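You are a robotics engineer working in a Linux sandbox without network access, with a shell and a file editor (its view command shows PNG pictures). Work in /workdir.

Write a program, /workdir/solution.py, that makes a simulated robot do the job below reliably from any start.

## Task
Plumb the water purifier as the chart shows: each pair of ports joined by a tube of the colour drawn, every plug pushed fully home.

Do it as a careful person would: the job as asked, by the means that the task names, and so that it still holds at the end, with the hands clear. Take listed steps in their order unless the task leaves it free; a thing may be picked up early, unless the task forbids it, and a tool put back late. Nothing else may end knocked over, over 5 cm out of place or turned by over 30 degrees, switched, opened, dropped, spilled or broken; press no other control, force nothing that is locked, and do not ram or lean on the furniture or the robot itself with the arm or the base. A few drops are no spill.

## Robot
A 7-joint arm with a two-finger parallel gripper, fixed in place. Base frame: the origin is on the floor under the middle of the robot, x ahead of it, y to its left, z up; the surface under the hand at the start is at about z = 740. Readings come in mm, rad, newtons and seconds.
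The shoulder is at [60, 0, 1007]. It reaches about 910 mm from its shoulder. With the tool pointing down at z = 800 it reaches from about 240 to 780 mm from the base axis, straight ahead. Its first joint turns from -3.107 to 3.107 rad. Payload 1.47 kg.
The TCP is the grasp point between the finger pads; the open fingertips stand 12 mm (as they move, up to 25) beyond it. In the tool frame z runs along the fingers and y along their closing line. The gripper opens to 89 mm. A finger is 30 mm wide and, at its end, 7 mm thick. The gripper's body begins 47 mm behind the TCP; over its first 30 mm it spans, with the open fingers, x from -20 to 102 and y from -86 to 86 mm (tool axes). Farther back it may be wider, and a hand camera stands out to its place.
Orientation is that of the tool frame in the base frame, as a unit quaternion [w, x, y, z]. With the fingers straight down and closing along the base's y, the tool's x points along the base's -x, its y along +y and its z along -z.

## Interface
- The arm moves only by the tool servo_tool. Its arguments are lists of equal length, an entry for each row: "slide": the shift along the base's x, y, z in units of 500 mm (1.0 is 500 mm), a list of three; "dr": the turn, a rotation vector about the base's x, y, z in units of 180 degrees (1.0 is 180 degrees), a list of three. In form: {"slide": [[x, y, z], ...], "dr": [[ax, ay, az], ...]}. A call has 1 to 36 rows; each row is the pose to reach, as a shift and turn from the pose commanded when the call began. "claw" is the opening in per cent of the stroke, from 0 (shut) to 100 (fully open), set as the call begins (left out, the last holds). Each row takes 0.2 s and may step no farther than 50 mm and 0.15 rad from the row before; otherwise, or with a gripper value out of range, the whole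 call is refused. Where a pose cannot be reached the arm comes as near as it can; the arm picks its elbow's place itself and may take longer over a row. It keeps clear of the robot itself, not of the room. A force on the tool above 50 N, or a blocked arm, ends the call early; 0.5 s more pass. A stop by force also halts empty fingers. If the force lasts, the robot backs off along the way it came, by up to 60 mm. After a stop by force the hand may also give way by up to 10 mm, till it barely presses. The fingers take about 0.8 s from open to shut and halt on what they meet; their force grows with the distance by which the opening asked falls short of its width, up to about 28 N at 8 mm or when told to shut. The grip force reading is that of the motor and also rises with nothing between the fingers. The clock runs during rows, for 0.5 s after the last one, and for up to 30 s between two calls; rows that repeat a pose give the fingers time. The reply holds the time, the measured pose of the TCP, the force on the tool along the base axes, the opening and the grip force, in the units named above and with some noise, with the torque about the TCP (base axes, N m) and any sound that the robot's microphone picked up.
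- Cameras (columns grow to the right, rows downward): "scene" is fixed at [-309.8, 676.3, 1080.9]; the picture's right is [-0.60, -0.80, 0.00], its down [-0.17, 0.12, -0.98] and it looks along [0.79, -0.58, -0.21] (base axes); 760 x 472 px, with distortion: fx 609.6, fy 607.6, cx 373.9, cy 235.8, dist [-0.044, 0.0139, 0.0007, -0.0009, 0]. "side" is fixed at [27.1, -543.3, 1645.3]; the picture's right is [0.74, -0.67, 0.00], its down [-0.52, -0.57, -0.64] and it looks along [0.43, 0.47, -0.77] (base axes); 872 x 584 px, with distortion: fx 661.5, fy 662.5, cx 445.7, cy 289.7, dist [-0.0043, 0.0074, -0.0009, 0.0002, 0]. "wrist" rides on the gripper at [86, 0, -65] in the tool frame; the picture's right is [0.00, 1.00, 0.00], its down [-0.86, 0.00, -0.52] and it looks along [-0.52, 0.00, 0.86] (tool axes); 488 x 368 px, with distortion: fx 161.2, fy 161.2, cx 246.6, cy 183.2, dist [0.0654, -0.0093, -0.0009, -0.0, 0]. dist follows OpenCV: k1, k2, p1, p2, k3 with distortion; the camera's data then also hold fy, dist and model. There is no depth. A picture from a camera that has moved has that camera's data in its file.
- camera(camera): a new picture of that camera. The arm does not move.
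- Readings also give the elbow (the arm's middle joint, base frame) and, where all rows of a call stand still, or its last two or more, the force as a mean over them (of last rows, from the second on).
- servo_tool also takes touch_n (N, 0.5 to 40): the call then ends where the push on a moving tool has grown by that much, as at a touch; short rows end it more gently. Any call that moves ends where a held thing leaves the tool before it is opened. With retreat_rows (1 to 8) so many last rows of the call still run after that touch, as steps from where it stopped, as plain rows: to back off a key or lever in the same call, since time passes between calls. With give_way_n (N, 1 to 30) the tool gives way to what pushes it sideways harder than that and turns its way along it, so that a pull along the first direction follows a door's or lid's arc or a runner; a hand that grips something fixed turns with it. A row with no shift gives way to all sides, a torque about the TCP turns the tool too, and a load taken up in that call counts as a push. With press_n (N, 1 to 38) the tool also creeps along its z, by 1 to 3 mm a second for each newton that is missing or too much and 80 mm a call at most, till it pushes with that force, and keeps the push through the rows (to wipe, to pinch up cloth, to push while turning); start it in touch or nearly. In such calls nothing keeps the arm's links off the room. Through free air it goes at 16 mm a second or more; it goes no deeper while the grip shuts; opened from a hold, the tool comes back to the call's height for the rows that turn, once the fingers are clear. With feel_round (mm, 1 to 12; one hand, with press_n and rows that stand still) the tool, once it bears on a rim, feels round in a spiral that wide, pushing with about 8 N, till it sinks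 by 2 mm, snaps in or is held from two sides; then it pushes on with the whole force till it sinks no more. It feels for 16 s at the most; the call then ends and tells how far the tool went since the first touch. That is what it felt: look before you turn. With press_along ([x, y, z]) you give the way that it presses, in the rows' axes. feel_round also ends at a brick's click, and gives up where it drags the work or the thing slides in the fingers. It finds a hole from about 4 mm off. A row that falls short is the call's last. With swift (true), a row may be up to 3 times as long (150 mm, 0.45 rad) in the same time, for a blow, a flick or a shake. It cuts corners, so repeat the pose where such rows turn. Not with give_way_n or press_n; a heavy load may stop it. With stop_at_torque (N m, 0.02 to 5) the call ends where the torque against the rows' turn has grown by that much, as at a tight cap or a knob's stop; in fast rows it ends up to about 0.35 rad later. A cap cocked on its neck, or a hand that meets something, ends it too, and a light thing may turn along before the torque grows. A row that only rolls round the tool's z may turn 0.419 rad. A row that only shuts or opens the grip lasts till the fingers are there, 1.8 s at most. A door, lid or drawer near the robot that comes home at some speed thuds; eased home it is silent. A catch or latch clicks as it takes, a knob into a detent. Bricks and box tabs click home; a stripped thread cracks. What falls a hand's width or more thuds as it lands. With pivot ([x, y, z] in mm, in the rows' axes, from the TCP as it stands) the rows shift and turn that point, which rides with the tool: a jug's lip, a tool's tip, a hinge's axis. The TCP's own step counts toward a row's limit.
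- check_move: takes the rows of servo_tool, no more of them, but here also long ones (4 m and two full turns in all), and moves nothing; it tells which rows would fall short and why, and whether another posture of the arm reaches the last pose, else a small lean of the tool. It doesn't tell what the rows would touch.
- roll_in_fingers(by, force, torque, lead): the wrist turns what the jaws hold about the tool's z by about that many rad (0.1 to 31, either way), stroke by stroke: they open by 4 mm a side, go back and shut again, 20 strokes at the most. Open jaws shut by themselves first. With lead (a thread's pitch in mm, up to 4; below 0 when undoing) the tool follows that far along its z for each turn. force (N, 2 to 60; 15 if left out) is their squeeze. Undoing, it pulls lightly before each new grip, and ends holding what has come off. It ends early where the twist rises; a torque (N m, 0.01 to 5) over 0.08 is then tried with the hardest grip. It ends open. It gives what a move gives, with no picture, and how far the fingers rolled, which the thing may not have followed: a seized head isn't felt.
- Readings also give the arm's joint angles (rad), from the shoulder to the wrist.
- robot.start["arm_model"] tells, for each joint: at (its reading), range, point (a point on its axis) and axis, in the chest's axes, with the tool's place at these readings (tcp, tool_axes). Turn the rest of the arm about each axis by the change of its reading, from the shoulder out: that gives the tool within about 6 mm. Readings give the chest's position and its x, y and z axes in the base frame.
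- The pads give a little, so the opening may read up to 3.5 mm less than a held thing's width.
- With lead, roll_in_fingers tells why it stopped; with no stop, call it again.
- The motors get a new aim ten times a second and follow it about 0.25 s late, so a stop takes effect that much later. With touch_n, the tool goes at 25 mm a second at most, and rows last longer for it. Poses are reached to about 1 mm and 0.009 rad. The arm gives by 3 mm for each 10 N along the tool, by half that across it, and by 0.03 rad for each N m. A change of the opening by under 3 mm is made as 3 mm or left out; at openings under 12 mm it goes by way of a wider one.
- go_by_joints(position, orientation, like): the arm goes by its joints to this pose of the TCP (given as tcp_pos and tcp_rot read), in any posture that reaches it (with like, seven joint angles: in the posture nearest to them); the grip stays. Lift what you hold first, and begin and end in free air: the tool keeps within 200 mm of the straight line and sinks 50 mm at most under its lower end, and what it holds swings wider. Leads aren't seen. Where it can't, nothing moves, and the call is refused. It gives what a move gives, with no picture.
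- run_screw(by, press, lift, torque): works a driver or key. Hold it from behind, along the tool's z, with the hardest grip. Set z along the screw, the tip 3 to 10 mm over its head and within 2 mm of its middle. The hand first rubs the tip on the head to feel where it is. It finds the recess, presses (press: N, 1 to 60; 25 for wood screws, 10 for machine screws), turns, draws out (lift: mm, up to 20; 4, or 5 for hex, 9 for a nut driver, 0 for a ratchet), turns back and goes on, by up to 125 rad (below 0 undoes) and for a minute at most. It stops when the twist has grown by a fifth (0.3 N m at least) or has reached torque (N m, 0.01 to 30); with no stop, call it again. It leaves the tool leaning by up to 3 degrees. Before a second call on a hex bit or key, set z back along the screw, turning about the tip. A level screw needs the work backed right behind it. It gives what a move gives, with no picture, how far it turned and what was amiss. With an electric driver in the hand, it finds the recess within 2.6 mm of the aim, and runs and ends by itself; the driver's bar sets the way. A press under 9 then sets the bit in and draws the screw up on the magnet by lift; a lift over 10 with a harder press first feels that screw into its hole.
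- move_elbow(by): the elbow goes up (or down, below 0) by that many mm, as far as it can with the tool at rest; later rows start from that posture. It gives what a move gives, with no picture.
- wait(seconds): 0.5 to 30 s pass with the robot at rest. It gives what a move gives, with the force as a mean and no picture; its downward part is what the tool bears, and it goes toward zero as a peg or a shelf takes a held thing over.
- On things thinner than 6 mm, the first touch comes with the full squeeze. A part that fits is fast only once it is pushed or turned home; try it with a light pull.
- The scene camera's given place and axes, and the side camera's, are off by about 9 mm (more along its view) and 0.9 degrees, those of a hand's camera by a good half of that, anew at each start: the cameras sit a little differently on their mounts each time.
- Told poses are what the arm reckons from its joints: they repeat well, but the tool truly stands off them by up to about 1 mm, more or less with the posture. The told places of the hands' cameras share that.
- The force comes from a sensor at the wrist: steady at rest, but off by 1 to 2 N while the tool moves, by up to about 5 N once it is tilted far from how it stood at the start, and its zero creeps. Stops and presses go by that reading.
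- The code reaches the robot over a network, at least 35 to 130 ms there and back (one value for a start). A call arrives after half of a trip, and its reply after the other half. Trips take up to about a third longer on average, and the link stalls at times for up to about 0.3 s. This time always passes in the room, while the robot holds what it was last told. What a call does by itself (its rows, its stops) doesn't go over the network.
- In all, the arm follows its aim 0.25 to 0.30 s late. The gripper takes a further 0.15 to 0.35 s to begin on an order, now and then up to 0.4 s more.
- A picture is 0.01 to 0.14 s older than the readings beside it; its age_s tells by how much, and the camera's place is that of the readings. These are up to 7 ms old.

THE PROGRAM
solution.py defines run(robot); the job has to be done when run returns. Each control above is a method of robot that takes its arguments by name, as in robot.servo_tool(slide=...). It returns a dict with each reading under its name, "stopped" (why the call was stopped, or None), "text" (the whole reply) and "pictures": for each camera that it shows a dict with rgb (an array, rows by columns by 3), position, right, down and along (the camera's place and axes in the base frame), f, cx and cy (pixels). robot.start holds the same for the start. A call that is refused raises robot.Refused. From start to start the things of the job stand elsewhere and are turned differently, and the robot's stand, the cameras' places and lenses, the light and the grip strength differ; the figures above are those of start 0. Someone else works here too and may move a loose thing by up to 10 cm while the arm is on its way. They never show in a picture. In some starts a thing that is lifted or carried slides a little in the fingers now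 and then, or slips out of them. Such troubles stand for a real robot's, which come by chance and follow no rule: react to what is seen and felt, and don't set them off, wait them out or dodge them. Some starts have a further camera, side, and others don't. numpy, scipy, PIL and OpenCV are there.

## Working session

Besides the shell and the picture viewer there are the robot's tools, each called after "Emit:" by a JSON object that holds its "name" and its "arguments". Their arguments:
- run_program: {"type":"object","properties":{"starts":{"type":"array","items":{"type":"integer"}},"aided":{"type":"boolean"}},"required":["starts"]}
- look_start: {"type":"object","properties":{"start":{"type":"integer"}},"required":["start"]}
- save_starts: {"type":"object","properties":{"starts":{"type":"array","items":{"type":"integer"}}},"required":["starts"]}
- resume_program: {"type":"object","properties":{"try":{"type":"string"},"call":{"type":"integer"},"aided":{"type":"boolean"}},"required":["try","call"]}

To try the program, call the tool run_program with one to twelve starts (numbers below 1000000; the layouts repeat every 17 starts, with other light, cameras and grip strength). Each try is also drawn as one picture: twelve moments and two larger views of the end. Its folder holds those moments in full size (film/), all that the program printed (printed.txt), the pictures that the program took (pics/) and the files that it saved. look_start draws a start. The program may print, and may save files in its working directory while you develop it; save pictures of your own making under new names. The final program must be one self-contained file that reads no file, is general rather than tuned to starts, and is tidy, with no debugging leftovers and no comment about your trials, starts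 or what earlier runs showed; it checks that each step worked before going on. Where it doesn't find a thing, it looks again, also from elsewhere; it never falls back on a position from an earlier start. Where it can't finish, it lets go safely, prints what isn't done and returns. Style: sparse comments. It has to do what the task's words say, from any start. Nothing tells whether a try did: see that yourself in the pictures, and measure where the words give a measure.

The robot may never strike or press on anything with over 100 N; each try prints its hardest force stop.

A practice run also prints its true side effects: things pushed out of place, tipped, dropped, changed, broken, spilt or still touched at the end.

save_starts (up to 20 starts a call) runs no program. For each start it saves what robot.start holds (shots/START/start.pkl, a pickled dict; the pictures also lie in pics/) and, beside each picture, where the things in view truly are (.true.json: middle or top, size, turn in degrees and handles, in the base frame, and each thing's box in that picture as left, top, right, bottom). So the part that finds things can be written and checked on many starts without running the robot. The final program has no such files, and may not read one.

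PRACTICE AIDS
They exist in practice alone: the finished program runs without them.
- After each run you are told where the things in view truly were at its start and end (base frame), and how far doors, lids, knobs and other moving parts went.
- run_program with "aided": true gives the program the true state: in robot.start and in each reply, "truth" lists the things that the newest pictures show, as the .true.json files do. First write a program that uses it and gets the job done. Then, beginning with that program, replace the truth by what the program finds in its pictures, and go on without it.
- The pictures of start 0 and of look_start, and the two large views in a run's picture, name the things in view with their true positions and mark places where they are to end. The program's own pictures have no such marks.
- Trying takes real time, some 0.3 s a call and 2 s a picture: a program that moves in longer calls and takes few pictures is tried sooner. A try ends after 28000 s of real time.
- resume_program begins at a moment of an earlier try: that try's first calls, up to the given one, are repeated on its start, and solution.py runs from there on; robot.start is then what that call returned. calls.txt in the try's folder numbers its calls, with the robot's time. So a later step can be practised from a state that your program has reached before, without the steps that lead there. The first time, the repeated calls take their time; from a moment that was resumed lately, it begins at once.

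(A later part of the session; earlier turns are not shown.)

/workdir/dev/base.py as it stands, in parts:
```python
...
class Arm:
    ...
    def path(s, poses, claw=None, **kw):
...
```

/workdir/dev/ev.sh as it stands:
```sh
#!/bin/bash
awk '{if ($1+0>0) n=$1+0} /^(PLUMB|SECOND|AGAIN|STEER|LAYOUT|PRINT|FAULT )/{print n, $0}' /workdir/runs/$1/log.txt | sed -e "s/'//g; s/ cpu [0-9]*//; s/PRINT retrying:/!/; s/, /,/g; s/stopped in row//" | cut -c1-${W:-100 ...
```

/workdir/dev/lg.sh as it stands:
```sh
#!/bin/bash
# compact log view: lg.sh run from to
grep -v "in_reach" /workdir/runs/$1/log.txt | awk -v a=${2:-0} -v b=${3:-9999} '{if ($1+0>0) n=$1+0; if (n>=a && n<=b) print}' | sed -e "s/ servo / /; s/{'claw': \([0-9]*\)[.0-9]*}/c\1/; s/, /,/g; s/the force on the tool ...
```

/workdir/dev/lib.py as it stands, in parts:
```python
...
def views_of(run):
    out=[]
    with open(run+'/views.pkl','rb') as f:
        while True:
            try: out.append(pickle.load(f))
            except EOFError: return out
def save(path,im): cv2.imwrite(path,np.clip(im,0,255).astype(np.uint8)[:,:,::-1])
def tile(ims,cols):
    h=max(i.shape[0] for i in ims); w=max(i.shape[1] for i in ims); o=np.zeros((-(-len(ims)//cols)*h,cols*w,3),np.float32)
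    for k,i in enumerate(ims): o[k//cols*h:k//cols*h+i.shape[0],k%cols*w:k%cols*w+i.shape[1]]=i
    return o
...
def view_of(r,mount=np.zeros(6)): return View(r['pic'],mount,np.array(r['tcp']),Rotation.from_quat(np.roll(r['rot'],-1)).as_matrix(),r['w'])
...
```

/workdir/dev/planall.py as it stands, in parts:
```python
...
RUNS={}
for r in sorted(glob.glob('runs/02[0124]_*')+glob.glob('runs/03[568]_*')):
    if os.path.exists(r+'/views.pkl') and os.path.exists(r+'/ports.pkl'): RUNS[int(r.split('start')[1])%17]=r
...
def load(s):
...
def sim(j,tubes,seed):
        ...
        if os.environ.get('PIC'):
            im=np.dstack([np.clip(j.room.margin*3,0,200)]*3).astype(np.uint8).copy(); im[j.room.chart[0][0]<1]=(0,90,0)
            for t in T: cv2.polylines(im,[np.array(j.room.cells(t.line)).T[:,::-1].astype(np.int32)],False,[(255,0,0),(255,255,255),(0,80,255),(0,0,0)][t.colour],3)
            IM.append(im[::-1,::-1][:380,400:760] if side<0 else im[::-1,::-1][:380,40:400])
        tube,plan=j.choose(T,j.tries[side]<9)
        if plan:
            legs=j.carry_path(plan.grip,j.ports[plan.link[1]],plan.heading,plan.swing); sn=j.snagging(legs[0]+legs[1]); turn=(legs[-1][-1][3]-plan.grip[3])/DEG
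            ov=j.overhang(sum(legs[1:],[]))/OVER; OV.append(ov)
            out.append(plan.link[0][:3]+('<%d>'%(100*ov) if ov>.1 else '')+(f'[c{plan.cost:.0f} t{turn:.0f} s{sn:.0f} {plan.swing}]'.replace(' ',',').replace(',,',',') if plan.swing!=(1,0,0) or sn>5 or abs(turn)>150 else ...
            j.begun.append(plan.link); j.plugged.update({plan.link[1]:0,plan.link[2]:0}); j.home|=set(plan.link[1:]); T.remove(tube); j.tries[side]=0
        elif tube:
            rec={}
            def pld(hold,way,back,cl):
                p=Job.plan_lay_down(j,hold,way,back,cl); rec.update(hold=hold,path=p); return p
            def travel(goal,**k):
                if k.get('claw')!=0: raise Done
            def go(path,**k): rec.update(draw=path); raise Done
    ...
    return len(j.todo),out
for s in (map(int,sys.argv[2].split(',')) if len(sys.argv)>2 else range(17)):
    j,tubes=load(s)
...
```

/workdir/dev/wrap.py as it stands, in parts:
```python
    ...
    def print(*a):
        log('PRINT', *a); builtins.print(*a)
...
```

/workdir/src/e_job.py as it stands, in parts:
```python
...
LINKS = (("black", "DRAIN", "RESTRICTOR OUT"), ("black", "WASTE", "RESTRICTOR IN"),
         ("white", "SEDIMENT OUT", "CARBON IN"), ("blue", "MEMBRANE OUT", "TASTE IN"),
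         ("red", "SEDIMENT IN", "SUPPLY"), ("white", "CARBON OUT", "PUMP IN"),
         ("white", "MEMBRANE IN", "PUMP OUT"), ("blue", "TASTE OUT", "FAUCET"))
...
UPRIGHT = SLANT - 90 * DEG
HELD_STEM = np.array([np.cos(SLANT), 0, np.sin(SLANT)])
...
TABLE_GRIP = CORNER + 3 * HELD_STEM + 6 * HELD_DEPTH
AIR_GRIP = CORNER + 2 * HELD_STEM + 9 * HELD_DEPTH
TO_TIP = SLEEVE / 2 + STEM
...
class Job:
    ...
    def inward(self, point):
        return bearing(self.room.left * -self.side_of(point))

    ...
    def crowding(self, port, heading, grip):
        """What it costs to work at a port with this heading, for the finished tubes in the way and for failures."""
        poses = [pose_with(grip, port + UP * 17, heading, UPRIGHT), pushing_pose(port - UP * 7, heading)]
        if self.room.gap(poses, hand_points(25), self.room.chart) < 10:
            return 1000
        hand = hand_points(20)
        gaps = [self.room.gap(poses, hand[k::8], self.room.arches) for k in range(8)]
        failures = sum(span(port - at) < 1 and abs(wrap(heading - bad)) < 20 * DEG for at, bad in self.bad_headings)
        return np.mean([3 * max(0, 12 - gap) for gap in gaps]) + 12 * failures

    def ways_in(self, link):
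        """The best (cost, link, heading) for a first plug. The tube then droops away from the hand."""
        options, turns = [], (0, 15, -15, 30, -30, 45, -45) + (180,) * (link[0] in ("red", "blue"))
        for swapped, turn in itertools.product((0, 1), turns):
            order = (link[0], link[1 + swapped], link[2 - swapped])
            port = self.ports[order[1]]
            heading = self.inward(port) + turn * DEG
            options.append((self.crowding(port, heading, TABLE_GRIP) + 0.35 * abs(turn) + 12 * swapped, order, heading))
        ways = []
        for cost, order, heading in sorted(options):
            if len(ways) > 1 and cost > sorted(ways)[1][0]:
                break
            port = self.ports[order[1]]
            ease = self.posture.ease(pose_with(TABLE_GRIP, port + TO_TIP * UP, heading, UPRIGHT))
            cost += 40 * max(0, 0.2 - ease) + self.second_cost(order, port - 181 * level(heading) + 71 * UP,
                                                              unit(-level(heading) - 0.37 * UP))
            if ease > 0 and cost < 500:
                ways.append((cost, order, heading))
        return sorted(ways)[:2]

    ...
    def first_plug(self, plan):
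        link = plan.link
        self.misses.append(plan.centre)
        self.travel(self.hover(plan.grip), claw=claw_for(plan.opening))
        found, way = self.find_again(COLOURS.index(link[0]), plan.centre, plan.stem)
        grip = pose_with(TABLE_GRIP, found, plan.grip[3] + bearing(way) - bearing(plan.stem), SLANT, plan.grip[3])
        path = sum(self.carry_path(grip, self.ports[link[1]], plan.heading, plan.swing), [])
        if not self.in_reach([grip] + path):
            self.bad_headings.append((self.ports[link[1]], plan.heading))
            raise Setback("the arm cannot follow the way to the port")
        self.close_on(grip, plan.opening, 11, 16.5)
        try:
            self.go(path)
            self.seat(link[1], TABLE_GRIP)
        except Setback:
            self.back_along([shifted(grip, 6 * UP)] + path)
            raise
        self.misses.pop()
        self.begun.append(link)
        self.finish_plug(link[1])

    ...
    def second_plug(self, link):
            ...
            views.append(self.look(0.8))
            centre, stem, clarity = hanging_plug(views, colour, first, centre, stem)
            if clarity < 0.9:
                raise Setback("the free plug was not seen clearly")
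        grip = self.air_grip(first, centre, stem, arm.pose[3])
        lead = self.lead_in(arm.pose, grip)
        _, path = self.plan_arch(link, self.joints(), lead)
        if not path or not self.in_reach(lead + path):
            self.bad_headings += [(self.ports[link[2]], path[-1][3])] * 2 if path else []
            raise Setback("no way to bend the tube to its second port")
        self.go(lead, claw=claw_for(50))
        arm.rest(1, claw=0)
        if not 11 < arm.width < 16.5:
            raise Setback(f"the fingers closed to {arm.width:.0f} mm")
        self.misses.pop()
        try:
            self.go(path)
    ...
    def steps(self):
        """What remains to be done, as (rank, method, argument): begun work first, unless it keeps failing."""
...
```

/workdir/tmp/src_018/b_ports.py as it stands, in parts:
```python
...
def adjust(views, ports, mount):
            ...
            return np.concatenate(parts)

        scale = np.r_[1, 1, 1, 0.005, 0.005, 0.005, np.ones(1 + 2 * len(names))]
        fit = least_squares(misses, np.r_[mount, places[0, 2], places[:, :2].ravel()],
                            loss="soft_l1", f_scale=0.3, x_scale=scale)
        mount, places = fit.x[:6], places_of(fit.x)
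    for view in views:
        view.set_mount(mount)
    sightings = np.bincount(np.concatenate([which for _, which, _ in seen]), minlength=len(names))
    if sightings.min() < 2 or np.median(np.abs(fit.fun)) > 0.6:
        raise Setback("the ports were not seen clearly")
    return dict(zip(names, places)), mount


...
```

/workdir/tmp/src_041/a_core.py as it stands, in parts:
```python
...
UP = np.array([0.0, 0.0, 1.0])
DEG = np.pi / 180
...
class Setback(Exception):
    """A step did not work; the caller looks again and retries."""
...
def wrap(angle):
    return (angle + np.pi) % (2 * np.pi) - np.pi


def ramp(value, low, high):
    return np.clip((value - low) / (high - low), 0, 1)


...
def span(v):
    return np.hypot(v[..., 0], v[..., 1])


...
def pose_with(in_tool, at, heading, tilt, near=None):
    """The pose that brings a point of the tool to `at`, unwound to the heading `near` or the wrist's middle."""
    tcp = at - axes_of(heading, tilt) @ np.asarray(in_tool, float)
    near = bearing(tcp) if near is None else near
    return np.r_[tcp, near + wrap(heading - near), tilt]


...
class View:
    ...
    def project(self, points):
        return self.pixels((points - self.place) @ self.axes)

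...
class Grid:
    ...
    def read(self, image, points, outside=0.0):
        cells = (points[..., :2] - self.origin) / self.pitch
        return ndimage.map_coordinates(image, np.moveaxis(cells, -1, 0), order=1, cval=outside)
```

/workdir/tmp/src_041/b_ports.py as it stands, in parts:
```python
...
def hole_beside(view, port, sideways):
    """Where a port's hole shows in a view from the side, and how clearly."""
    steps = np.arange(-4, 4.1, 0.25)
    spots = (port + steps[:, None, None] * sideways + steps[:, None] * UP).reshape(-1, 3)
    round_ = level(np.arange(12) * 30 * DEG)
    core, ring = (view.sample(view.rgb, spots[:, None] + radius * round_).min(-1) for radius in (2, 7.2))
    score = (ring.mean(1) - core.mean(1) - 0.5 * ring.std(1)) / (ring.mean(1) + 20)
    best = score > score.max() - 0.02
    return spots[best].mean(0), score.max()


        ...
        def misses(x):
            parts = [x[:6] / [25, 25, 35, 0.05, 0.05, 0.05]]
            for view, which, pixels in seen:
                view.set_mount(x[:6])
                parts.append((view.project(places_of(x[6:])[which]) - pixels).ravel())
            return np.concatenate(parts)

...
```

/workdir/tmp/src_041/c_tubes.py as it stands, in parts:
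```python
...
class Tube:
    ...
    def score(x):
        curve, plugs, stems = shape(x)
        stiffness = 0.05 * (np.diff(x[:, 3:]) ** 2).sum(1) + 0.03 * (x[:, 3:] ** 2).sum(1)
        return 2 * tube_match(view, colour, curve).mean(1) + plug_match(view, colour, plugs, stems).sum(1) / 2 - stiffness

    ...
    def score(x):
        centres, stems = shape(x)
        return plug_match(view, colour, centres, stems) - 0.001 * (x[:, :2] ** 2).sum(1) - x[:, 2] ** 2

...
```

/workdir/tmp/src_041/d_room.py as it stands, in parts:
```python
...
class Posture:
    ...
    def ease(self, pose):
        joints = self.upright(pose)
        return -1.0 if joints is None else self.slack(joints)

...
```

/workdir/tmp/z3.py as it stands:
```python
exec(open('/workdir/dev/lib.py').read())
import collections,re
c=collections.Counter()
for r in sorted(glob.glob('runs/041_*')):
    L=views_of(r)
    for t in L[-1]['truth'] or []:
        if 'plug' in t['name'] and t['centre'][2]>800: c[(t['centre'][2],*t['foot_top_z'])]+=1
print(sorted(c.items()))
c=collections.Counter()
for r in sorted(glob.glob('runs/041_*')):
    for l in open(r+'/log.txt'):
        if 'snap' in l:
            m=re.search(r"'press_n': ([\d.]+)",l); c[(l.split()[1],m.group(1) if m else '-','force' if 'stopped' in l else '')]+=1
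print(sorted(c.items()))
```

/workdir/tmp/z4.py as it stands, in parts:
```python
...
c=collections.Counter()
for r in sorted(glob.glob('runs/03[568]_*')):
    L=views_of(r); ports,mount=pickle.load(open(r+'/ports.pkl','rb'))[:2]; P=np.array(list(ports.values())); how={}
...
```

Emit:
{"name": "run_program", "arguments": {"starts": [182,183,184,187,188,190,196,198], "aided": true}}

```text
start 182: the program ran to its end; ended at 949 s after 585 calls; force stops 3, the hardest at 50 N; side effects: none; picture: runs/041_start182/film.png
truly, at the start (base frame, mm): red tube middle [535.0, 345.0, 745.0]; red tube plug middle [411.0, 346.0, 747.0], turned -90.0 degrees; red tube plug middle [660.0, 345.0, 747.0], turned -90.0 degrees; white tube middle [555.0, -323.0, 748.0]; white tube plug middle [565.0, -199.0, 747.0], turned -97.0 degrees; white tube plug middle [537.0, -446.0, 747.0], turned 163.0 degrees; white tube middle [578.0, 415.0, 745.0]; white tube plug middle [454.0, 401.0, 747.0], turned -83.0 degrees; white tube plug middle [702.0, 429.0, 747.0], turned -84.0 degrees; white tube middle [508.0, 426.0, 745.0]; white tube plug middle [384.0, 411.0, 747.0], turned -83.0 degrees; white tube plug middle [631.0, 441.0, 747.0], turned -83.0 degrees; blue tube middle [636.0, -313.0, 751.0]; blue tube plug middle [619.0, -436.0, 747.0], turned -9.0 degrees; blue tube plug middle [653.0, -190.0, 747.0], turned -7.0 degrees; blue tube middle [531.0, 554.0, 745.0]
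truly, at the end (base frame, mm): red tube middle [463.0, 237.0, 879.0]; red tube plug middle [471.0, 203.0, 812.0], turned -1.0 degrees; red tube plug middle [453.0, 270.0, 812.0], turned 34.0 degrees; white tube middle [522.0, -46.0, 878.0]; white tube plug middle [558.0, -35.0, 812.0], turned -136.0 degrees; white tube plug middle [487.0, -40.0, 812.0], turned -37.0 degrees; white tube middle [530.0, 242.0, 879.0]; white tube plug middle [519.0, 275.0, 812.0], turned -153.0 degrees; white tube plug middle [541.0, 208.0, 812.0], turned -171.0 degrees; white tube middle [618.0, 247.0, 879.0]; white tube plug middle [623.0, 282.0, 812.0], turned -164.0 degrees; white tube plug middle [611.0, 213.0, 812.0], turned -176.0 degrees; blue tube middle [662.0, -35.0, 878.0]; blue tube plug middle [697.0, -26.0, 812.0], turned 152.0 degrees; blue tube plug middle [627.0, -31.0, 812.0], turned 26.0 degrees; blue tube middle [687.0, 253.0, 879.0]
retrying: a move ended early: stopped in row 15: the held thing left the tool; the commanded pose is now the measured one
retrying: a move ended early: stopped in row 4: the held thing left the tool; the commanded pose is now the measured one

start 183: the program ran to its end; ended at 1264 s after 817 calls; force stops 3, the hardest at 50 N; side effects: none; picture: runs/041_start183/film.png
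truly, at the start (base frame, mm): red tube middle [459.0, 279.0, 745.0]; red tube plug middle [334.0, 281.0, 747.0], turned -91.0 degrees; red tube plug middle [583.0, 277.0, 747.0], turned -91.0 degrees; white tube middle [437.0, -279.0, 745.0]; white tube plug middle [313.0, -287.0, 747.0], turned -87.0 degrees; white tube plug middle [561.0, -272.0, 747.0], turned -87.0 degrees; white tube middle [351.0, 301.0, 745.0]; white tube plug middle [231.0, 271.0, 747.0], turned -76.0 degrees; white tube plug middle [472.0, 332.0, 747.0], turned -76.0 degrees; white tube middle [475.0, 389.0, 745.0]; white tube plug middle [351.0, 390.0, 747.0], turned -91.0 degrees; white tube plug middle [600.0, 393.0, 747.0], turned -87.0 degrees; blue tube middle [480.0, -335.0, 745.0]; blue tube plug middle [356.0, -350.0, 747.0], turned -81.0 degrees; blue tube plug middle [604.0, -330.0, 747.0], turned -90.0 degrees; blue tube middle [508.0, 422.0, 745.0]
truly, at the end (base frame, mm): red tube middle [252.0, 140.0, 879.0]; red tube plug middle [261.0, 107.0, 812.0], turned 32.0 degrees; red tube plug middle [245.0, 174.0, 812.0], turned 1.0 degrees; white tube middle [307.0, -144.0, 877.0]; white tube plug middle [343.0, -133.0, 812.0], turned -172.0 degrees; white tube plug middle [273.0, -137.0, 812.0], turned -11.0 degrees; white tube middle [322.0, 145.0, 879.0]; white tube plug middle [311.0, 178.0, 812.0], turned -147.0 degrees; white tube plug middle [331.0, 110.0, 812.0], turned -175.0 degrees; white tube middle [406.0, 149.0, 879.0]; white tube plug middle [415.0, 183.0, 812.0], turned 131.0 degrees; white tube plug middle [401.0, 113.0, 812.0], turned -151.0 degrees; blue tube middle [447.0, -137.0, 878.0]; blue tube plug middle [483.0, -127.0, 812.0], turned -180.0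 degrees; blue tube plug middle [412.0, -130.0, 812.0], turned 2.0 degrees; blue tube middle [475.0, 152.0, 879.0]
retrying: the port is not where it was
retrying: the arm cannot follow the way to the port
retrying: the arm cannot follow the way to the port
retrying: the arm cannot follow the way to the port
retrying: the arm cannot follow the way to the port

start 184: the program ran to its end; ended at 919 s after 620 calls; force stops 4, the hardest at 50 N; side effects: none; picture: runs/041_start184/film.png
truly, at the start (base frame, mm): red tube middle [649.0, 310.0, 745.0]; red tube plug middle [525.0, 304.0, 747.0], turned -85.0 degrees; red tube plug middle [774.0, 307.0, 747.0], turned -94.0 degrees; white tube middle [504.0, -234.0, 745.0]; white tube plug middle [379.0, -234.0, 747.0], turned -90.0 degrees; white tube plug middle [628.0, -234.0, 747.0], turned -90.0 degrees; white tube middle [544.0, 337.0, 745.0]; white tube plug middle [420.0, 328.0, 747.0], turned -84.0 degrees; white tube plug middle [669.0, 338.0, 747.0], turned -91.0 degrees; white tube middle [653.0, 407.0, 747.0]; white tube plug middle [529.0, 398.0, 747.0], turned -85.0 degrees; white tube plug middle [777.0, 416.0, 747.0], turned -86.0 degrees; blue tube middle [609.0, -261.0, 745.0]; blue tube plug middle [486.0, -280.0, 747.0], turned -81.0 degrees; blue tube plug middle [732.0, -241.0, 747.0], turned -81.0 degrees; blue tube middle [580.0, 405.0, 745.0]
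truly, at the end (base frame, mm): red tube middle [397.0, 200.0, 879.0]; red tube plug middle [388.0, 233.0, 812.0], turned -152.0 degrees; red tube plug middle [405.0, 165.0, 812.0], turned -172.0 degrees; white tube middle [454.0, -84.0, 878.0]; white tube plug middle [490.0, -74.0, 812.0], turned -175.0 degrees; white tube plug middle [420.0, -78.0, 812.0], turned 3.0 degrees; white tube middle [463.0, 203.0, 879.0]; white tube plug middle [453.0, 237.0, 812.0], turned -180.0 degrees; white tube plug middle [475.0, 169.0, 812.0], turned -170.0 degrees; white tube middle [551.0, 209.0, 879.0]; white tube plug middle [557.0, 243.0, 812.0], turned 172.0 degrees; white tube plug middle [545.0, 174.0, 812.0], turned -170.0 degrees; blue tube middle [594.0, -76.0, 877.0]; blue tube plug middle [630.0, -65.0, 812.0], turned -173.0 degrees; blue tube plug middle [559.0, -70.0, 812.0], turned 4.0 degrees; blue tube middle [619.0, 213.0, 879.0]

start 187: the program ran to its end; ended at 962 s after 635 calls; force stops 1, the hardest at 50 N; side effects: none; picture: runs/041_start187/film.png
truly, at the start (base frame, mm): red tube middle [455.0, 270.0, 745.0]; red tube plug middle [331.0, 270.0, 747.0], turned -90.0 degrees; red tube plug middle [579.0, 270.0, 747.0], turned -90.0 degrees; white tube middle [443.0, -273.0, 749.0]; white tube plug middle [320.0, -291.0, 747.0], turned 99.0 degrees; white tube plug middle [564.0, -245.0, 747.0], turned 85.0 degrees; white tube middle [524.0, 342.0, 745.0]; white tube plug middle [401.0, 321.0, 747.0], turned -81.0 degrees; white tube plug middle [647.0, 364.0, 747.0], turned -80.0 degrees; white tube middle [409.0, 348.0, 747.0]; white tube plug middle [288.0, 317.0, 747.0], turned -76.0 degrees; white tube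 plug middle [529.0, 381.0, 747.0], turned -74.0 degrees; blue tube middle [449.0, -329.0, 745.0]; blue tube plug middle [324.0, -334.0, 747.0], turned -88.0 degrees; blue tube plug middle [573.0, -325.0, 747.0], turned -88.0 degrees; blue tube middle [478.0, 371.0, 746.0]
truly, at the end (base frame, mm): red tube middle [333.0, 171.0, 879.0]; red tube plug middle [327.0, 205.0, 812.0], turned -160.0 degrees; red tube plug middle [339.0, 136.0, 812.0], turned -177.0 degrees; white tube middle [369.0, -116.0, 878.0]; white tube plug middle [334.0, -108.0, 812.0], turned 140.0 degrees; white tube plug middle [405.0, -109.0, 812.0], turned 39.0 degrees; white tube middle [488.0, 168.0, 879.0]; white tube plug middle [496.0, 202.0, 812.0], turned -174.0 degrees; white tube plug middle [479.0, 134.0, 812.0], turned -178.0 degrees; white tube middle [399.0, 170.0, 879.0]; white tube plug middle [393.0, 204.0, 812.0], turned 156.0 degrees; white tube plug middle [409.0, 135.0, 812.0], turned -153.0 degrees; blue tube middle [509.0, -119.0, 877.0]; blue tube plug middle [545.0, -111.0, 812.0], turned 180.0 degrees; blue tube plug middle [474.0, -110.0, 812.0], turned 0.0 degrees; blue tube middle [555.0, 167.0, 879.0]

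start 188: the program ran to its end; ended at 1005 s after 633 calls; force stops 0; side effects: none; picture: runs/041_start188/film.png
truly, at the start (base frame, mm): red tube middle [472.0, 391.0, 748.0]; red tube plug middle [358.0, 342.0, 752.0], turned -65.0 degrees; red tube plug middle [579.0, 454.0, 747.0], turned -58.0 degrees; white tube middle [415.0, -153.0, 745.0]; white tube plug middle [290.0, -151.0, 747.0], turned -91.0 degrees; white tube plug middle [539.0, -155.0, 747.0], turned -91.0 degrees; white tube middle [413.0, 379.0, 745.0]; white tube plug middle [290.0, 394.0, 747.0], turned -95.0 degrees; white tube plug middle [535.0, 355.0, 747.0], turned -103.0 degrees; white tube middle [375.0, 477.0, 745.0]; white tube plug middle [251.0, 479.0, 747.0], turned -91.0 degrees; white tube plug middle [500.0, 475.0, 747.0], turned -91.0 degrees; blue tube middle [539.0, -270.0, 752.0]; blue tube plug middle [429.0, -327.0, 747.0], turned 177.0 degrees; blue tube plug middle [647.0, -208.0, 747.0], turned 49.0 degrees; blue tube middle [497.0, 537.0, 745.0]
truly, at the end (base frame, mm): red tube middle [274.0, 273.0, 879.0]; red tube plug middle [273.0, 308.0, 812.0], turned 106.0 degrees; red tube plug middle [280.0, 239.0, 812.0], turned -95.0 degrees; white tube middle [295.0, -16.0, 877.0]; white tube plug middle [332.0, -10.0, 812.0], turned 180.0 degrees; white tube plug middle [261.0, -4.0, 812.0], turned -6.0 degrees; white tube middle [431.0, 261.0, 879.0]; white tube plug middle [442.0, 294.0, 812.0], turned 143.0 degrees; white tube plug middle [420.0, 228.0, 812.0], turned -147.0 degrees; white tube middle [363.0, 273.0, 865.0]; white tube plug middle [338.0, 303.0, 812.0], turned -148.0 degrees; white tube plug middle [350.0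, 233.0, 812.0], turned 173.0 degrees; blue tube middle [434.0, -26.0, 878.0]; blue tube plug middle [401.0, -15.0, 812.0], turned 130.0 degrees; blue tube plug middle [471.0, -20.0, 812.0], turned 40.0 degrees; blue tube middle [499.0, 257.0, 879.0]

start 190: the program ran to its end; ended at 905 s after 571 calls; force stops 3, the hardest at 50 N; side effects: none; picture: runs/041_start190/film.png
truly, at the start (base frame, mm): red tube middle [481.0, 220.0, 745.0]; red tube plug middle [357.0, 228.0, 747.0], turned -94.0 degrees; red tube plug middle [605.0, 211.0, 747.0], turned -94.0 degrees; white tube middle [544.0, -325.0, 745.0]; white tube plug middle [420.0, -336.0, 747.0], turned -85.0 degrees; white tube plug middle [668.0, -314.0, 747.0], turned -85.0 degrees; white tube middle [562.0, 229.0, 745.0]; white tube plug middle [438.0, 242.0, 747.0], turned -96.0 degrees; white tube plug middle [686.0, 216.0, 747.0], turned -96.0 degrees; white tube middle [485.0, 365.0, 747.0]; white tube plug middle [370.0, 319.0, 747.0], turned -68.0 degrees; white tube plug middle [598.0, 419.0, 747.0], turned -58.0 degrees; blue tube middle [618.0, -358.0, 745.0]; blue tube plug middle [494.0, -358.0, 747.0], turned -90.0 degrees; blue tube plug middle [743.0, -358.0, 747.0], turned -90.0 degrees; blue tube middle [592.0, 397.0, 745.0]
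truly, at the end (base frame, mm): red tube middle [412.0, 107.0, 879.0]; red tube plug middle [419.0, 72.0, 812.0], turned 0.0 degrees; red tube plug middle [403.0, 140.0, 812.0], turned 31.0 degrees; white tube middle [462.0, -179.0, 877.0]; white tube plug middle [498.0, -169.0, 812.0], turned -178.0 degrees; white tube plug middle [427.0, -171.0, 812.0], turned 3.0 degrees; white tube middle [480.0, 110.0, 879.0]; white tube plug middle [469.0, 143.0, 812.0], turned -148.0 degrees; white tube plug middle [489.0, 75.0, 812.0], turned -177.0 degrees; white tube middle [566.0, 112.0, 879.0]; white tube plug middle [559.0, 77.0, 812.0], turned -23.0 degrees; white tube plug middle [574.0, 146.0, 812.0], turned -7.0 degrees; blue tube middle [602.0, -173.0, 878.0]; blue tube plug middle [638.0, -164.0, 812.0], turned 173.0 degrees; blue tube plug middle [567.0, -166.0, 812.0], turned 6.0 degrees; blue tube middle [633.0, 115.0, 879.0]

start 196: the program ran to its end; ended at 1067 s after 675 calls; force stops 2, the hardest at 50 N; side effects: none; picture: runs/041_start196/film.png
truly, at the start (base frame, mm): red tube middle [653.0, 230.0, 745.0]; red tube plug middle [536.0, 190.0, 747.0], turned -72.0 degrees; red tube plug middle [768.0, 278.0, 747.0], turned -67.0 degrees; white tube middle [585.0, -316.0, 745.0]; white tube plug middle [460.0, -316.0, 747.0], turned -90.0 degrees; white tube plug middle [709.0, -317.0, 747.0], turned -90.0 degrees; white tube middle [604.0, 295.0, 749.0]; white tube plug middle [482.0, 271.0, 747.0], turned 101.0 degrees; white tube plug middle [725.0, 326.0, 747.0], turned 102.0 degrees; white tube middle [658.0, 253.0, 748.0]; white tube plug middle [595.0, 361.0, 747.0], turned -153.0 degrees; white tube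 plug middle [717.0, 143.0, 749.0], turned -156.0 degrees; blue tube middle [613.0, -371.0, 745.0]; blue tube plug middle [488.0, -376.0, 747.0], turned -87.0 degrees; blue tube plug middle [737.0, -365.0, 747.0], turned -87.0 degrees; blue tube middle [600.0, 377.0, 745.0]
truly, at the end (base frame, mm): red tube middle [437.0, 113.0, 879.0]; red tube plug middle [431.0, 146.0, 812.0], turned 149.0 degrees; red tube plug middle [446.0, 78.0, 812.0], turned -128.0 degrees; white tube middle [490.0, -172.0, 878.0]; white tube plug middle [526.0, -162.0, 812.0], turned 174.0 degrees; white tube plug middle [456.0, -165.0, 812.0], turned 5.0 degrees; white tube middle [505.0, 114.0, 879.0]; white tube plug middle [496.0, 149.0, 812.0], turned 85.0 degrees; white tube plug middle [516.0, 81.0, 812.0], turned -55.0 degrees; white tube middle [592.0, 119.0, 879.0]; white tube plug middle [586.0, 84.0, 812.0], turned 25.0 degrees; white tube plug middle [600.0, 153.0, 812.0], turned -19.0 degrees; blue tube middle [631.0, -166.0, 878.0]; blue tube plug middle [666.0, -157.0, 812.0], turned 176.0 degrees; blue tube plug middle [596.0, -160.0, 812.0], turned 4.0 degrees; blue tube middle [661.0, 121.0, 879.0]

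start 198: the program ran to its end; ended at 974 s after 664 calls; force stops 5, the hardest at 52 N; side effects: none; picture: runs/041_start198/film.png
truly, at the start (base frame, mm): red tube middle [502.0, 358.0, 745.0]; red tube plug middle [377.0, 352.0, 747.0], turned -87.0 degrees; red tube plug middle [626.0, 364.0, 747.0], turned -87.0 degrees; white tube middle [517.0, -191.0, 745.0]; white tube plug middle [394.0, -173.0, 747.0], turned -98.0 degrees; white tube plug middle [640.0, -210.0, 747.0], turned -99.0 degrees; white tube middle [553.0, 417.0, 745.0]; white tube plug middle [431.0, 392.0, 747.0], turned -78.0 degrees; white tube plug middle [675.0, 443.0, 747.0], turned -78.0 degrees; white tube middle [525.0, 474.0, 745.0]; white tube plug middle [401.0, 471.0, 747.0], turned -89.0 degrees; white tube plug middle [650.0, 476.0, 747.0], turned -89.0 degrees; blue tube middle [444.0, -201.0, 745.0]; blue tube plug middle [322.0, -175.0, 747.0], turned -102.0 degrees; blue tube plug middle [566.0, -228.0, 747.0], turned -102.0 degrees; blue tube middle [440.0, 525.0, 745.0]
truly, at the end (base frame, mm): red tube middle [350.0, 239.0, 879.0]; red tube plug middle [343.0, 272.0, 812.0], turned -158.0 degrees; red tube plug middle [355.0, 203.0, 812.0], turned -180.0 degrees; white tube middle [384.0, -49.0, 878.0]; white tube plug middle [421.0, -42.0, 812.0], turned 176.0 degrees; white tube plug middle [350.0, -40.0, 812.0], turned -3.0 degrees; white tube middle [503.0, 235.0, 879.0]; white tube plug middle [513.0, 269.0, 812.0], turned 160.0 degrees; white tube plug middle [495.0, 201.0, 812.0], turned -176.0 degrees; white tube middle [416.0, 237.0, 879.0]; white tube plug middle [409.0, 271.0, 812.0], turned 176.0 degrees; white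 tube plug middle [425.0, 202.0, 812.0], turned -173.0 degrees; blue tube middle [524.0, -51.0, 878.0]; blue tube plug middle [561.0, -44.0, 812.0], turned 174.0 degrees; blue tube plug middle [490.0, -43.0, 812.0], turned 1.0 degrees; blue tube middle [571.0, 234.0, 879.0]
```

```bash
cd /workdir; diff -rq src tmp/src_041 && echo "src == src_041"; W=130 dev/ev.sh 041_start183; grep "would fall short" runs/041_start183/log.txt | cut -c1-330; sed -i "s/03\[568\]_/041_/" tmp/z3.py; python tmp/z3.py
```

```text
src == src_041
22 PLUMB (black,DRAIN,RESTRICTOR OUT) cost 3 at [ 602. -454.  746.] grip -7 heading 78
60 SECOND (black,DRAIN,RESTRICTOR OUT)
90 PLUMB (black,WASTE,RESTRICTOR IN) cost 0 at [ 476. -418.  746.] grip -9 heading 93
135 SECOND (black,WASTE,RESTRICTOR IN)
204 PLUMB (blue,MEMBRANE OUT,TASTE IN) cost 1 at [ 598. -328.  746.] grip 1 heading 93
242 SECOND (blue,MEMBRANE OUT,TASTE IN)
288 PLUMB (white,SEDIMENT OUT,CARBON IN) cost 13 at [ 556. -270.  746.] grip 3 heading 78
309 SECOND (white,SEDIMENT OUT,CARBON IN)
338 PLUMB (white,CARBON OUT,PUMP IN) cost 1 at [466. 333. 746.] grip 14 heading -87
360 SECOND (white,CARBON OUT,PUMP IN)
374 ! the port is not where it was
382 SECOND (white,CARBON OUT,PUMP IN)
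496 PLUMB (red,SEDIMENT IN,SUPPLY) cost 9 at [576. 279. 746.] grip -0 heading -87
499 ! the arm cannot follow the way to the port
510 PLUMB (white,MEMBRANE IN,PUMP OUT) cost 12 at [594. 396. 746.] grip 3 heading -87
531 SECOND (white,MEMBRANE IN,PUMP OUT)
559 PLUMB (blue,TASTE OUT,FAUCET) cost 0 at [626. 416. 746.] grip -4 heading -87
581 SECOND (blue,TASTE OUT,FAUCET)
636 PLUMB (red,SEDIMENT IN,SUPPLY) cost 34 at [577. 280. 746.] grip -1 heading -87
639 ! the arm cannot follow the way to the port
650 PLUMB (red,SEDIMENT IN,SUPPLY) cost 59 at [577. 280. 746.] grip -0 heading -87
653 ! the arm cannot follow the way to the port
664 LAYOUT red [[343.0,282.0],[577.0,279.0]]
674 LAYOUT red [[236.0,274.0],[414.0,427.0]]
685 PLUMB (red,SEDIMENT IN,SUPPLY) cost 13 at [415. 428. 746.] grip 41 heading -87
688 ! the arm cannot follow the way to the port
699 LAYOUT red [[415.0,428.0],[240.0,273.0]]
709 LAYOUT red [[231.0,273.0],[410.0,424.0]]
723 PLUMB (red,SEDIMENT IN,SUPPLY) cost 51 at [414. 428. 746.] grip 39 heading -57
765 SECOND (red,SEDIMENT IN,SUPPLY)
499 in_reach check would fall short: row 27, 28 (row 27: the arm would meet the robot's body; short by 20.0 mm and 0.0 rad; another posture of the arm reaches the last pose)
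639 in_reach check would fall short: row 27, 28 (row 27: the arm would meet the robot's body; short by 21.0 mm and 0.0 rad; another posture of the arm reaches the last pose)
653 in_reach check would fall short: row 27, 28 (row 27: the arm would meet the robot's body; short by 20.0 mm and 0.0 rad; another posture of the arm reaches the last pose)
688 in_reach check would fall short: row 30 (row 30: the arm would meet the robot's body; short by 20.0 mm and 0.0 rad; another posture of the arm reaches the last pose)
[((812.0, 791.0, 832.0), 80)]
[(('press_in', '20', ''), 1), (('push_home', '-', ''), 3), (('push_home', '22', ''), 8), (('push_home', '3', ''), 3), (('push_home', '31', ''), 54), (('push_home', '31', 'force'), 4), (('push_home', '38', ''), 39), (('push_home', '38', 'force'), 16)]
```

```bash
cd /workdir && for r in 038_start132 $(ls runs | grep -E "^0(2[12]|3[56])_start" | awk -F start '$2%17==13'); do n=$(dev/ev.sh $r | grep "PLUMB (red" | tail -1); echo "$r $n"; k=${n%% *}; W=170 dev/lg.sh $r $((k+1)) $((k+9)) | grep -E "^[0-9]+ (go|close)" | sed -E 's/\{[^}]*\}//; s/F \[[^]]*\]//' | sed -n '1p;$p'; done; echo; W=170 dev/lg.sh 041_start183 494 498 | grep -E "^[0-9]+ (go|rep)" | sed -E 's/F \[[^]]*\]//'; grep -h "robot's body" runs/0[234]*/log.txt | wc -l; grep -l "robot's body" runs/0[234]*/log.txt; W=150 dev/lg.sh 041_start183 372 375; grep -A2 "^374 sight" runs/041_start183/log.txt
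```

```text
038_start132 330 PLUMB (red,SEDIMENT IN,SUPPLY) cost 2 at [576. 276. 747.] grip -0 heading -72
331 go 13 c33 t 510.7 [521.6,276.8,819.1]  w 30.0 q [-1.28,-1.04,1.77,2.4,-0.85,-0.38,1.94]
339 go 1  t 523.8 [267.9,84.9,851.3]  w 13.7 q [-2.37,0.82,2.03,2.93,-0.09,0.96,1.27]
022_start64 514 PLUMB (red,SEDIMENT IN,SUPPLY) cost 35 at [341. 279. 747.] grip 178 heading -87
515 go 13 c33 t 804.7 [395.7,277.8,818.7]  w 30.4 q [0.56,0.7,-0.12,1.59,0.44,1.67,-2.81]
522 go 22  t 820.3 [261.7,84.0,861.1]  w 14.0 q [0.06,-0.72,-0.34,3.05,0.53,1.03,1.0]

495 go 8 c100 t 744.3 [380.8,268.4,974.3]  w 88.7 q [0.64,-0.27,-0.03,2.34,0.24,0.95,-1.14]
497 go 13 c33 t 751.8 [521.8,278.8,817.2]  w 29.9 q [-1.32,-0.88,1.96,2.47,-0.22,-0.3,1.28]
16
runs/022_start64/log.txt
runs/024_start69/log.txt
runs/024_start81/log.txt
runs/041_start183/log.txt
372 go 15  t 568.5 [302.0,195.3,859.2] F [-0.1,-0.5,0.2] w 13.6 q [0.14,-0.12,0.93,2.53,-0.55,1.13,-0.7]
373 sight pic
    hole_beside [310.86,178.06,810.16] 0.33000001311302185
374 back_along 16  t 572.4 [316.0,288.7,901.4] F [-0.2,-0.6,0.0] w 13.6 q [0.48,-0.35,0.2,2.69,0.9,0.68,-1.67]
PRINT retrying: the port is not where it was
375 recover 1 c36 t 573.8 [315.9,288.7,901.4] F [-0.2,-0.6,-0.2] w 31.6 q [0.48,-0.35,0.2,2.69,0.9,0.68,-1.67]
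```

```bash
cd /workdir && cat > tmp/v2.py <<'E'
exec(open('/workdir/dev/lib.py').read())
r='runs/041_start183'; L=views_of(r); ports,mount=pickle.load(open(r+'/ports.pkl','rb'))[:2]; ims=[]
for l in L:
    if l['tag']=='sight' and 360<l['n']<496:
        v=view_of(l,mount); h,c=hole_beside(v,ports['PUMP IN'],v.tool[:,1]); print(l['n'],np.round(h-ports['PUMP IN'],1),round(float(c),2))
        im=cv2.resize(v.rgb[130:280,171:321],None,fx=2.6,fy=2.6,interpolation=cv2.INTER_CUBIC)
        p=(v.project(ports['PUMP IN'])-[171,130]+.5)*2.6; cv2.circle(im,tuple(p.astype(int)),2,(255,0,255),-1); ims.append(im)
save('tmp/o.png',tile(ims[:4],4))
E
python tmp/v2.py
```

```text
373 [-1.2 -0.7  4. ] 0.33
405 [-1.  -0.3 -1.1] 0.32
410 [-0.3 -0.1 -0.4] 0.34
447 [-0.2 -0.  -0.4] 0.34
```

View /workdir/tmp/o.png

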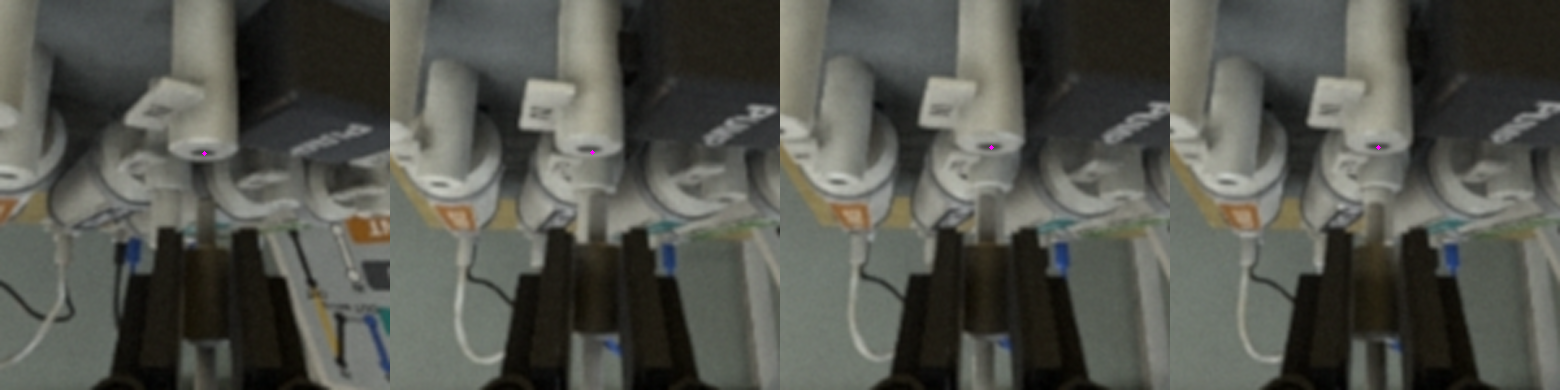

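```bash
cd /workdir && python - <<'E'
def edit(p,*pairs):
    s=open(p).read()
    for a,b in pairs:
        assert s.count(a)==1,a
        s=s.replace(a,b)
    open(p,'w').write(s)
edit('src/b_ports.py',("""    best = score > score.max() - 0.02
""","""    score -= 0.05 * np.maximum(0, np.linalg.norm(spots - port, axis=1) - 2)
    best = score > score.max() - 0.02
"""))
edit('src/e_job.py',
("failures = sum(span(port - at) < 1 and abs(wrap(heading - bad)) < 20 * DEG for at, bad in self.bad_headings)",
 "failures = sum(ramp(abs(wrap(heading - bad)), 30 * DEG, 0) for at, bad in self.bad_headings if span(port - at) < 1)"),
("""            self.bad_headings.append((self.ports[link[1]], plan.heading))
            raise Setback("the arm cannot""","""            self.misses.pop()
            self.bad_headings += [(self.ports[link[1]], plan.heading)] * 4
            raise Setback("the arm cannot"""),
("self.bad_headings += [(self.ports[link[2]], path[-1][3])] * 2 if path","self.bad_headings += [(self.ports[link[2]], path[-1][3])] * 3 if path"),
("cost += 40 * max(0, 0.2 - ease) +","cost += 80 * max(0, 0.2 - ease) +"))
E
python tmp/v2.py; cat > tmp/z5.py <<'E'
exec(open('/workdir/dev/lib.py').read())
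n=0
for r in sorted(glob.glob('runs/03[568]_*')+glob.glob('runs/041_*')):
    L=views_of(r); ports,mount=pickle.load(open(r+'/ports.pkl','rb'))[:2]; P=np.array(list(ports.values()))
    for l in L:
        if l['tag']=='sight':
            v=view_of(l,mount); k=span(P-(v.tcp+v.tool@(AIR_GRIP+TO_TIP*HELD_STEM))).argmin(); h,c=hole_beside(v,P[k],v.tool[:,1]); n+=1
            if c<0.1 or np.abs(h-P[k]).max()>(3 if c>.25 else 1.2): print('alarm',r[5:],l['n'],end='; ')
print(n,'sightings')
E
python tmp/z5.py; sed -i "s/out.append(plan.link\[0\]\[:3\]+('<%d>'/out.append(plan.link[0][:3]+'%d'%(plan.heading\/DEG)+('<%d>'/" dev/planall.py; (python dev/planall.py 0,1,2 0,1,2,3,4,5,6,7,8 > tmp/pa.txt &  python dev/planall.py 0,1,2 9,10,11,12,13,14,15,16 > tmp/pb.txt; wait); cat tmp/pa.txt tmp/pb.txt | sed 's/{[^}]*}//; s/\[[^]]*\]//g' | grep -E "^[0-9]+ 0|LEFT|mean|!" | cut -c1-130
```

```text
373 [-0.3 -0.2 -0.3] 0.3
405 [-1.  -0.3 -1.1] 0.32
410 [-0.3 -0.1 -0.4] 0.34
447 [-0.2 -0.  -0.4] 0.34
alarm 035_start111 740; alarm 035_start111 767; alarm 036_start120 649; alarm 036_start120 669; alarm 036_start120 674; alarm 036_start120 709; alarm 036_start120 744; alarm 036_start120 779; alarm 036_start120 814; 921 sightings
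0 0  ok bla89 blu89 LAYwhi bla89 whi89 red-90 LAYwhi whi-90 blu-90 whi-90 4s
1 0  ok LAYblu bla85 blu85 bla85 whi85 whi-94 blu-94 red-79 whi-94 13s
2 0  ok bla79 bla94 blu94 whi94 whi-85 whi-85 blu-85 red-85 8s
3 0  ok bla92 bla92 blu92 whi92 whi-87 LAYred red-87 LAYwhi whi-87 blu-87 14s
4 0  ok LAYbla bla85 LAYbla bla85 blu85 whi85 whi-94 blu-94 red-94 whi-94 11s
5 0  ok bla88 bla88 blu88 whi88 red-91 whi-91 whi-91 blu-91 5s
6 0  ok bla88 bla88 whi88 DRAW blu88 whi-91 whi-91 blu-91 LAYred red-91 5s
7 0  ok bla87 bla87 whi87 blu87 whi-92 whi-92 blu-92 red-92 4s
8 0  ok bla91 bla91 whi91 blu91 whi-88 whi-88 blu-88 red-88 5s
mean overhang 0.001
9 0  ok bla92 whi92 bla77 blu92 LAYwhi red-87 blu-87 whi-87 whi-87 13s
10 0  ok bla89 whi89 bla74 blu89 whi-90 whi-90 blu-90 LAYred red-90 10s
11 0  ok bla88 bla88 whi88 blu88 red-91 whi-91 whi-91 blu-91 3s
12 0  ok LAYwhi LAYblu LAYwhi whi-86 whi-86 blu-86 LAYred bla93 bla93 blu93 whi93 red-86 16s
13 0  ok bla92 blu92 bla77 whi77 whi-87 red-87 whi-87 blu-87 10s
14 0  ok bla93 bla93 blu93 whi93 red-86 whi-86 whi-86 blu-86 3s
15 0  ok bla87 bla87 blu87 whi87 red-92 whi-92 whi-92 blu-92 3s
16 0  ok bla94 bla94 whi94 blu94 whi-85 whi-85 blu-85 red-85 5s
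mean overhang 0.001
```

```bash
cd /workdir && cat > tmp/r183.py <<'E'
import sys; sys.argv=['x','0','0']
src=open('dev/planall.py').read(); exec(src[:src.index('for s in (map')])
j,t=load(13); link=LINKS[4]; port=j.ports['SEDIMENT IN']; print('j4 range',j.posture.limits[3])
for done in (LINKS[:4],LINKS[:4]+LINKS[5:6]):
    j.begun=list(done); j.plugged={n:0 for l in j.begun for n in l[1:]}; j.home=set(j.plugged); j.steps(); j.bad_headings=[]
    print([(turn,round(j.crowding(port,j.inward(port)+turn*DEG,TABLE_GRIP)),round(j.posture.ease(pose_with(TABLE_GRIP,port+TO_TIP*UP,j.inward(port)+turn*DEG,UPRIGHT)),2)) for turn in (-30,-15,0,15,30,45)])
    for k in range(3):
        w=j.ways_in(link); print('  ',[(round(c),o[1],round(h/DEG)) for c,o,h in w]); j.bad_headings+=[(j.ports[w[0][1][1]],w[0][2])]*4
E
python tmp/r183.py; for r in 022_start64 024_start69 024_start81; do echo $r $((${r##*start}%17)) $(grep -c "robot's body" runs/$r/log.txt); done
```

```text
j4 range [-0.05  3.16]
[(-30, 0, -1.0), (-15, 0, -1.0), (0, 0, np.float64(0.04)), (15, 0, np.float64(0.19)), (30, 0, np.float64(0.32)), (45, 0, np.float64(0.43))]
   [(6, 'SEDIMENT IN', -72), (11, 'SEDIMENT IN', -57)]
   [(17, 'SEDIMENT IN', -42), (35, 'SEDIMENT IN', -57)]
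   [(37, 'SEDIMENT IN', -87), (54, 'SEDIMENT IN', -72)]
[(-30, 0, -1.0), (-15, 0, -1.0), (0, 0, np.float64(0.04)), (15, 8, np.float64(0.19)), (30, 26, np.float64(0.32)), (45, 34, np.float64(0.43))]
   [(13, 'SEDIMENT IN', -87), (15, 'SEDIMENT IN', -72)]
   [(38, 'SEDIMENT IN', -57), (39, 'SEDIMENT IN', -72)]
   [(61, 'SEDIMENT IN', -87), (63, 'SEDIMENT IN', -72)]
022_start64 13 4
024_start69 1 5
024_start81 13 3
```

```bash
cd /workdir && ls && ls tmp | head -80 && cat dev/build.sh && wc -l src/*.py && diff -r src tmp/src_041 | head -80
```

```text
__pycache__
dev
pics
runs
shots
solution.py
src
start0
tmp
38.png
39.png
a.png
a.txt
b.png
b.txt
body1.py
body2.py
end_left.png
end_right.png
ends.py
f1.py
in.py
last.sh
lay_0.pkl
lay_1.pkl
lay_10.pkl
lay_11.pkl
lay_12.pkl
lay_13.pkl
lay_14.pkl
lay_15.pkl
lay_16.pkl
lay_2.pkl
lay_3.pkl
lay_4.pkl
lay_5.pkl
lay_6.pkl
lay_7.pkl
lay_8.pkl
lay_9.pkl
m1.py
m_scene_0.png
m_scene_12.png
m_scene_6.png
m_side_0.png
m_side_12.png
m_side_6.png
mm.py
mont.py
o.png
o2_34.txt
o2_36.txt
o2_40.txt
o2_41.txt
o2_42.txt
o2_44.txt
o2_45.txt
o2_47.txt
o2_50.txt
o5.txt
pa.txt
pb.txt
pl.py
pp.py
pv.py
r162.py
r179.py
r183.py
room_18.png
room_20.png
room_29.png
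s1.py
s2.py
s3.py
sights.py
src_018
src_020
src_022
src_024
src_025
src_035
src_036
src_038
src_039
src_041
state_025_start105.pkl
state_025_start115.pkl
t.py
t2.py
#!/bin/bash
# usage: dev/build.sh LIMIT  (dev build)   |  dev/build.sh final
cd /workdir
if [ "$1" = final ]; then cat src/*.py > solution.py; else (cat src/*.py dev/dbg.py; echo "LIMIT=${1:-8}"; cat ${2:-dev/wrap.py}) > solution.py; fi
python -m py_compile solution.py && echo built
  254 src/a_core.py
  145 src/b_ports.py
  288 src/c_tubes.py
  192 src/d_room.py
  747 src/e_job.py
 1626 total
diff -r src/b_ports.py tmp/src_041/b_ports.py
47d46
<     score -= 0.05 * np.maximum(0, np.linalg.norm(spots - port, axis=1) - 2)
diff -r src/e_job.py tmp/src_041/e_job.py
190c190
<         failures = sum(ramp(abs(wrap(heading - bad)), 30 * DEG, 0) for at, bad in self.bad_headings if span(port - at) < 1)
---
>         failures = sum(span(port - at) < 1 and abs(wrap(heading - bad)) < 20 * DEG for at, bad in self.bad_headings)
207c207
<             cost += 80 * max(0, 0.2 - ease) + self.second_cost(order, port - 181 * level(heading) + 71 * UP,
---
>             cost += 40 * max(0, 0.2 - ease) + self.second_cost(order, port - 181 * level(heading) + 71 * UP,
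539,540c539
<             self.misses.pop()
<             self.bad_headings += [(self.ports[link[1]], plan.heading)] * 4
---
>             self.bad_headings.append((self.ports[link[1]], plan.heading))
675c674
<             self.bad_headings += [(self.ports[link[2]], path[-1][3])] * 3 if path else []
---
>             self.bad_headings += [(self.ports[link[2]], path[-1][3])] * 2 if path else []
```

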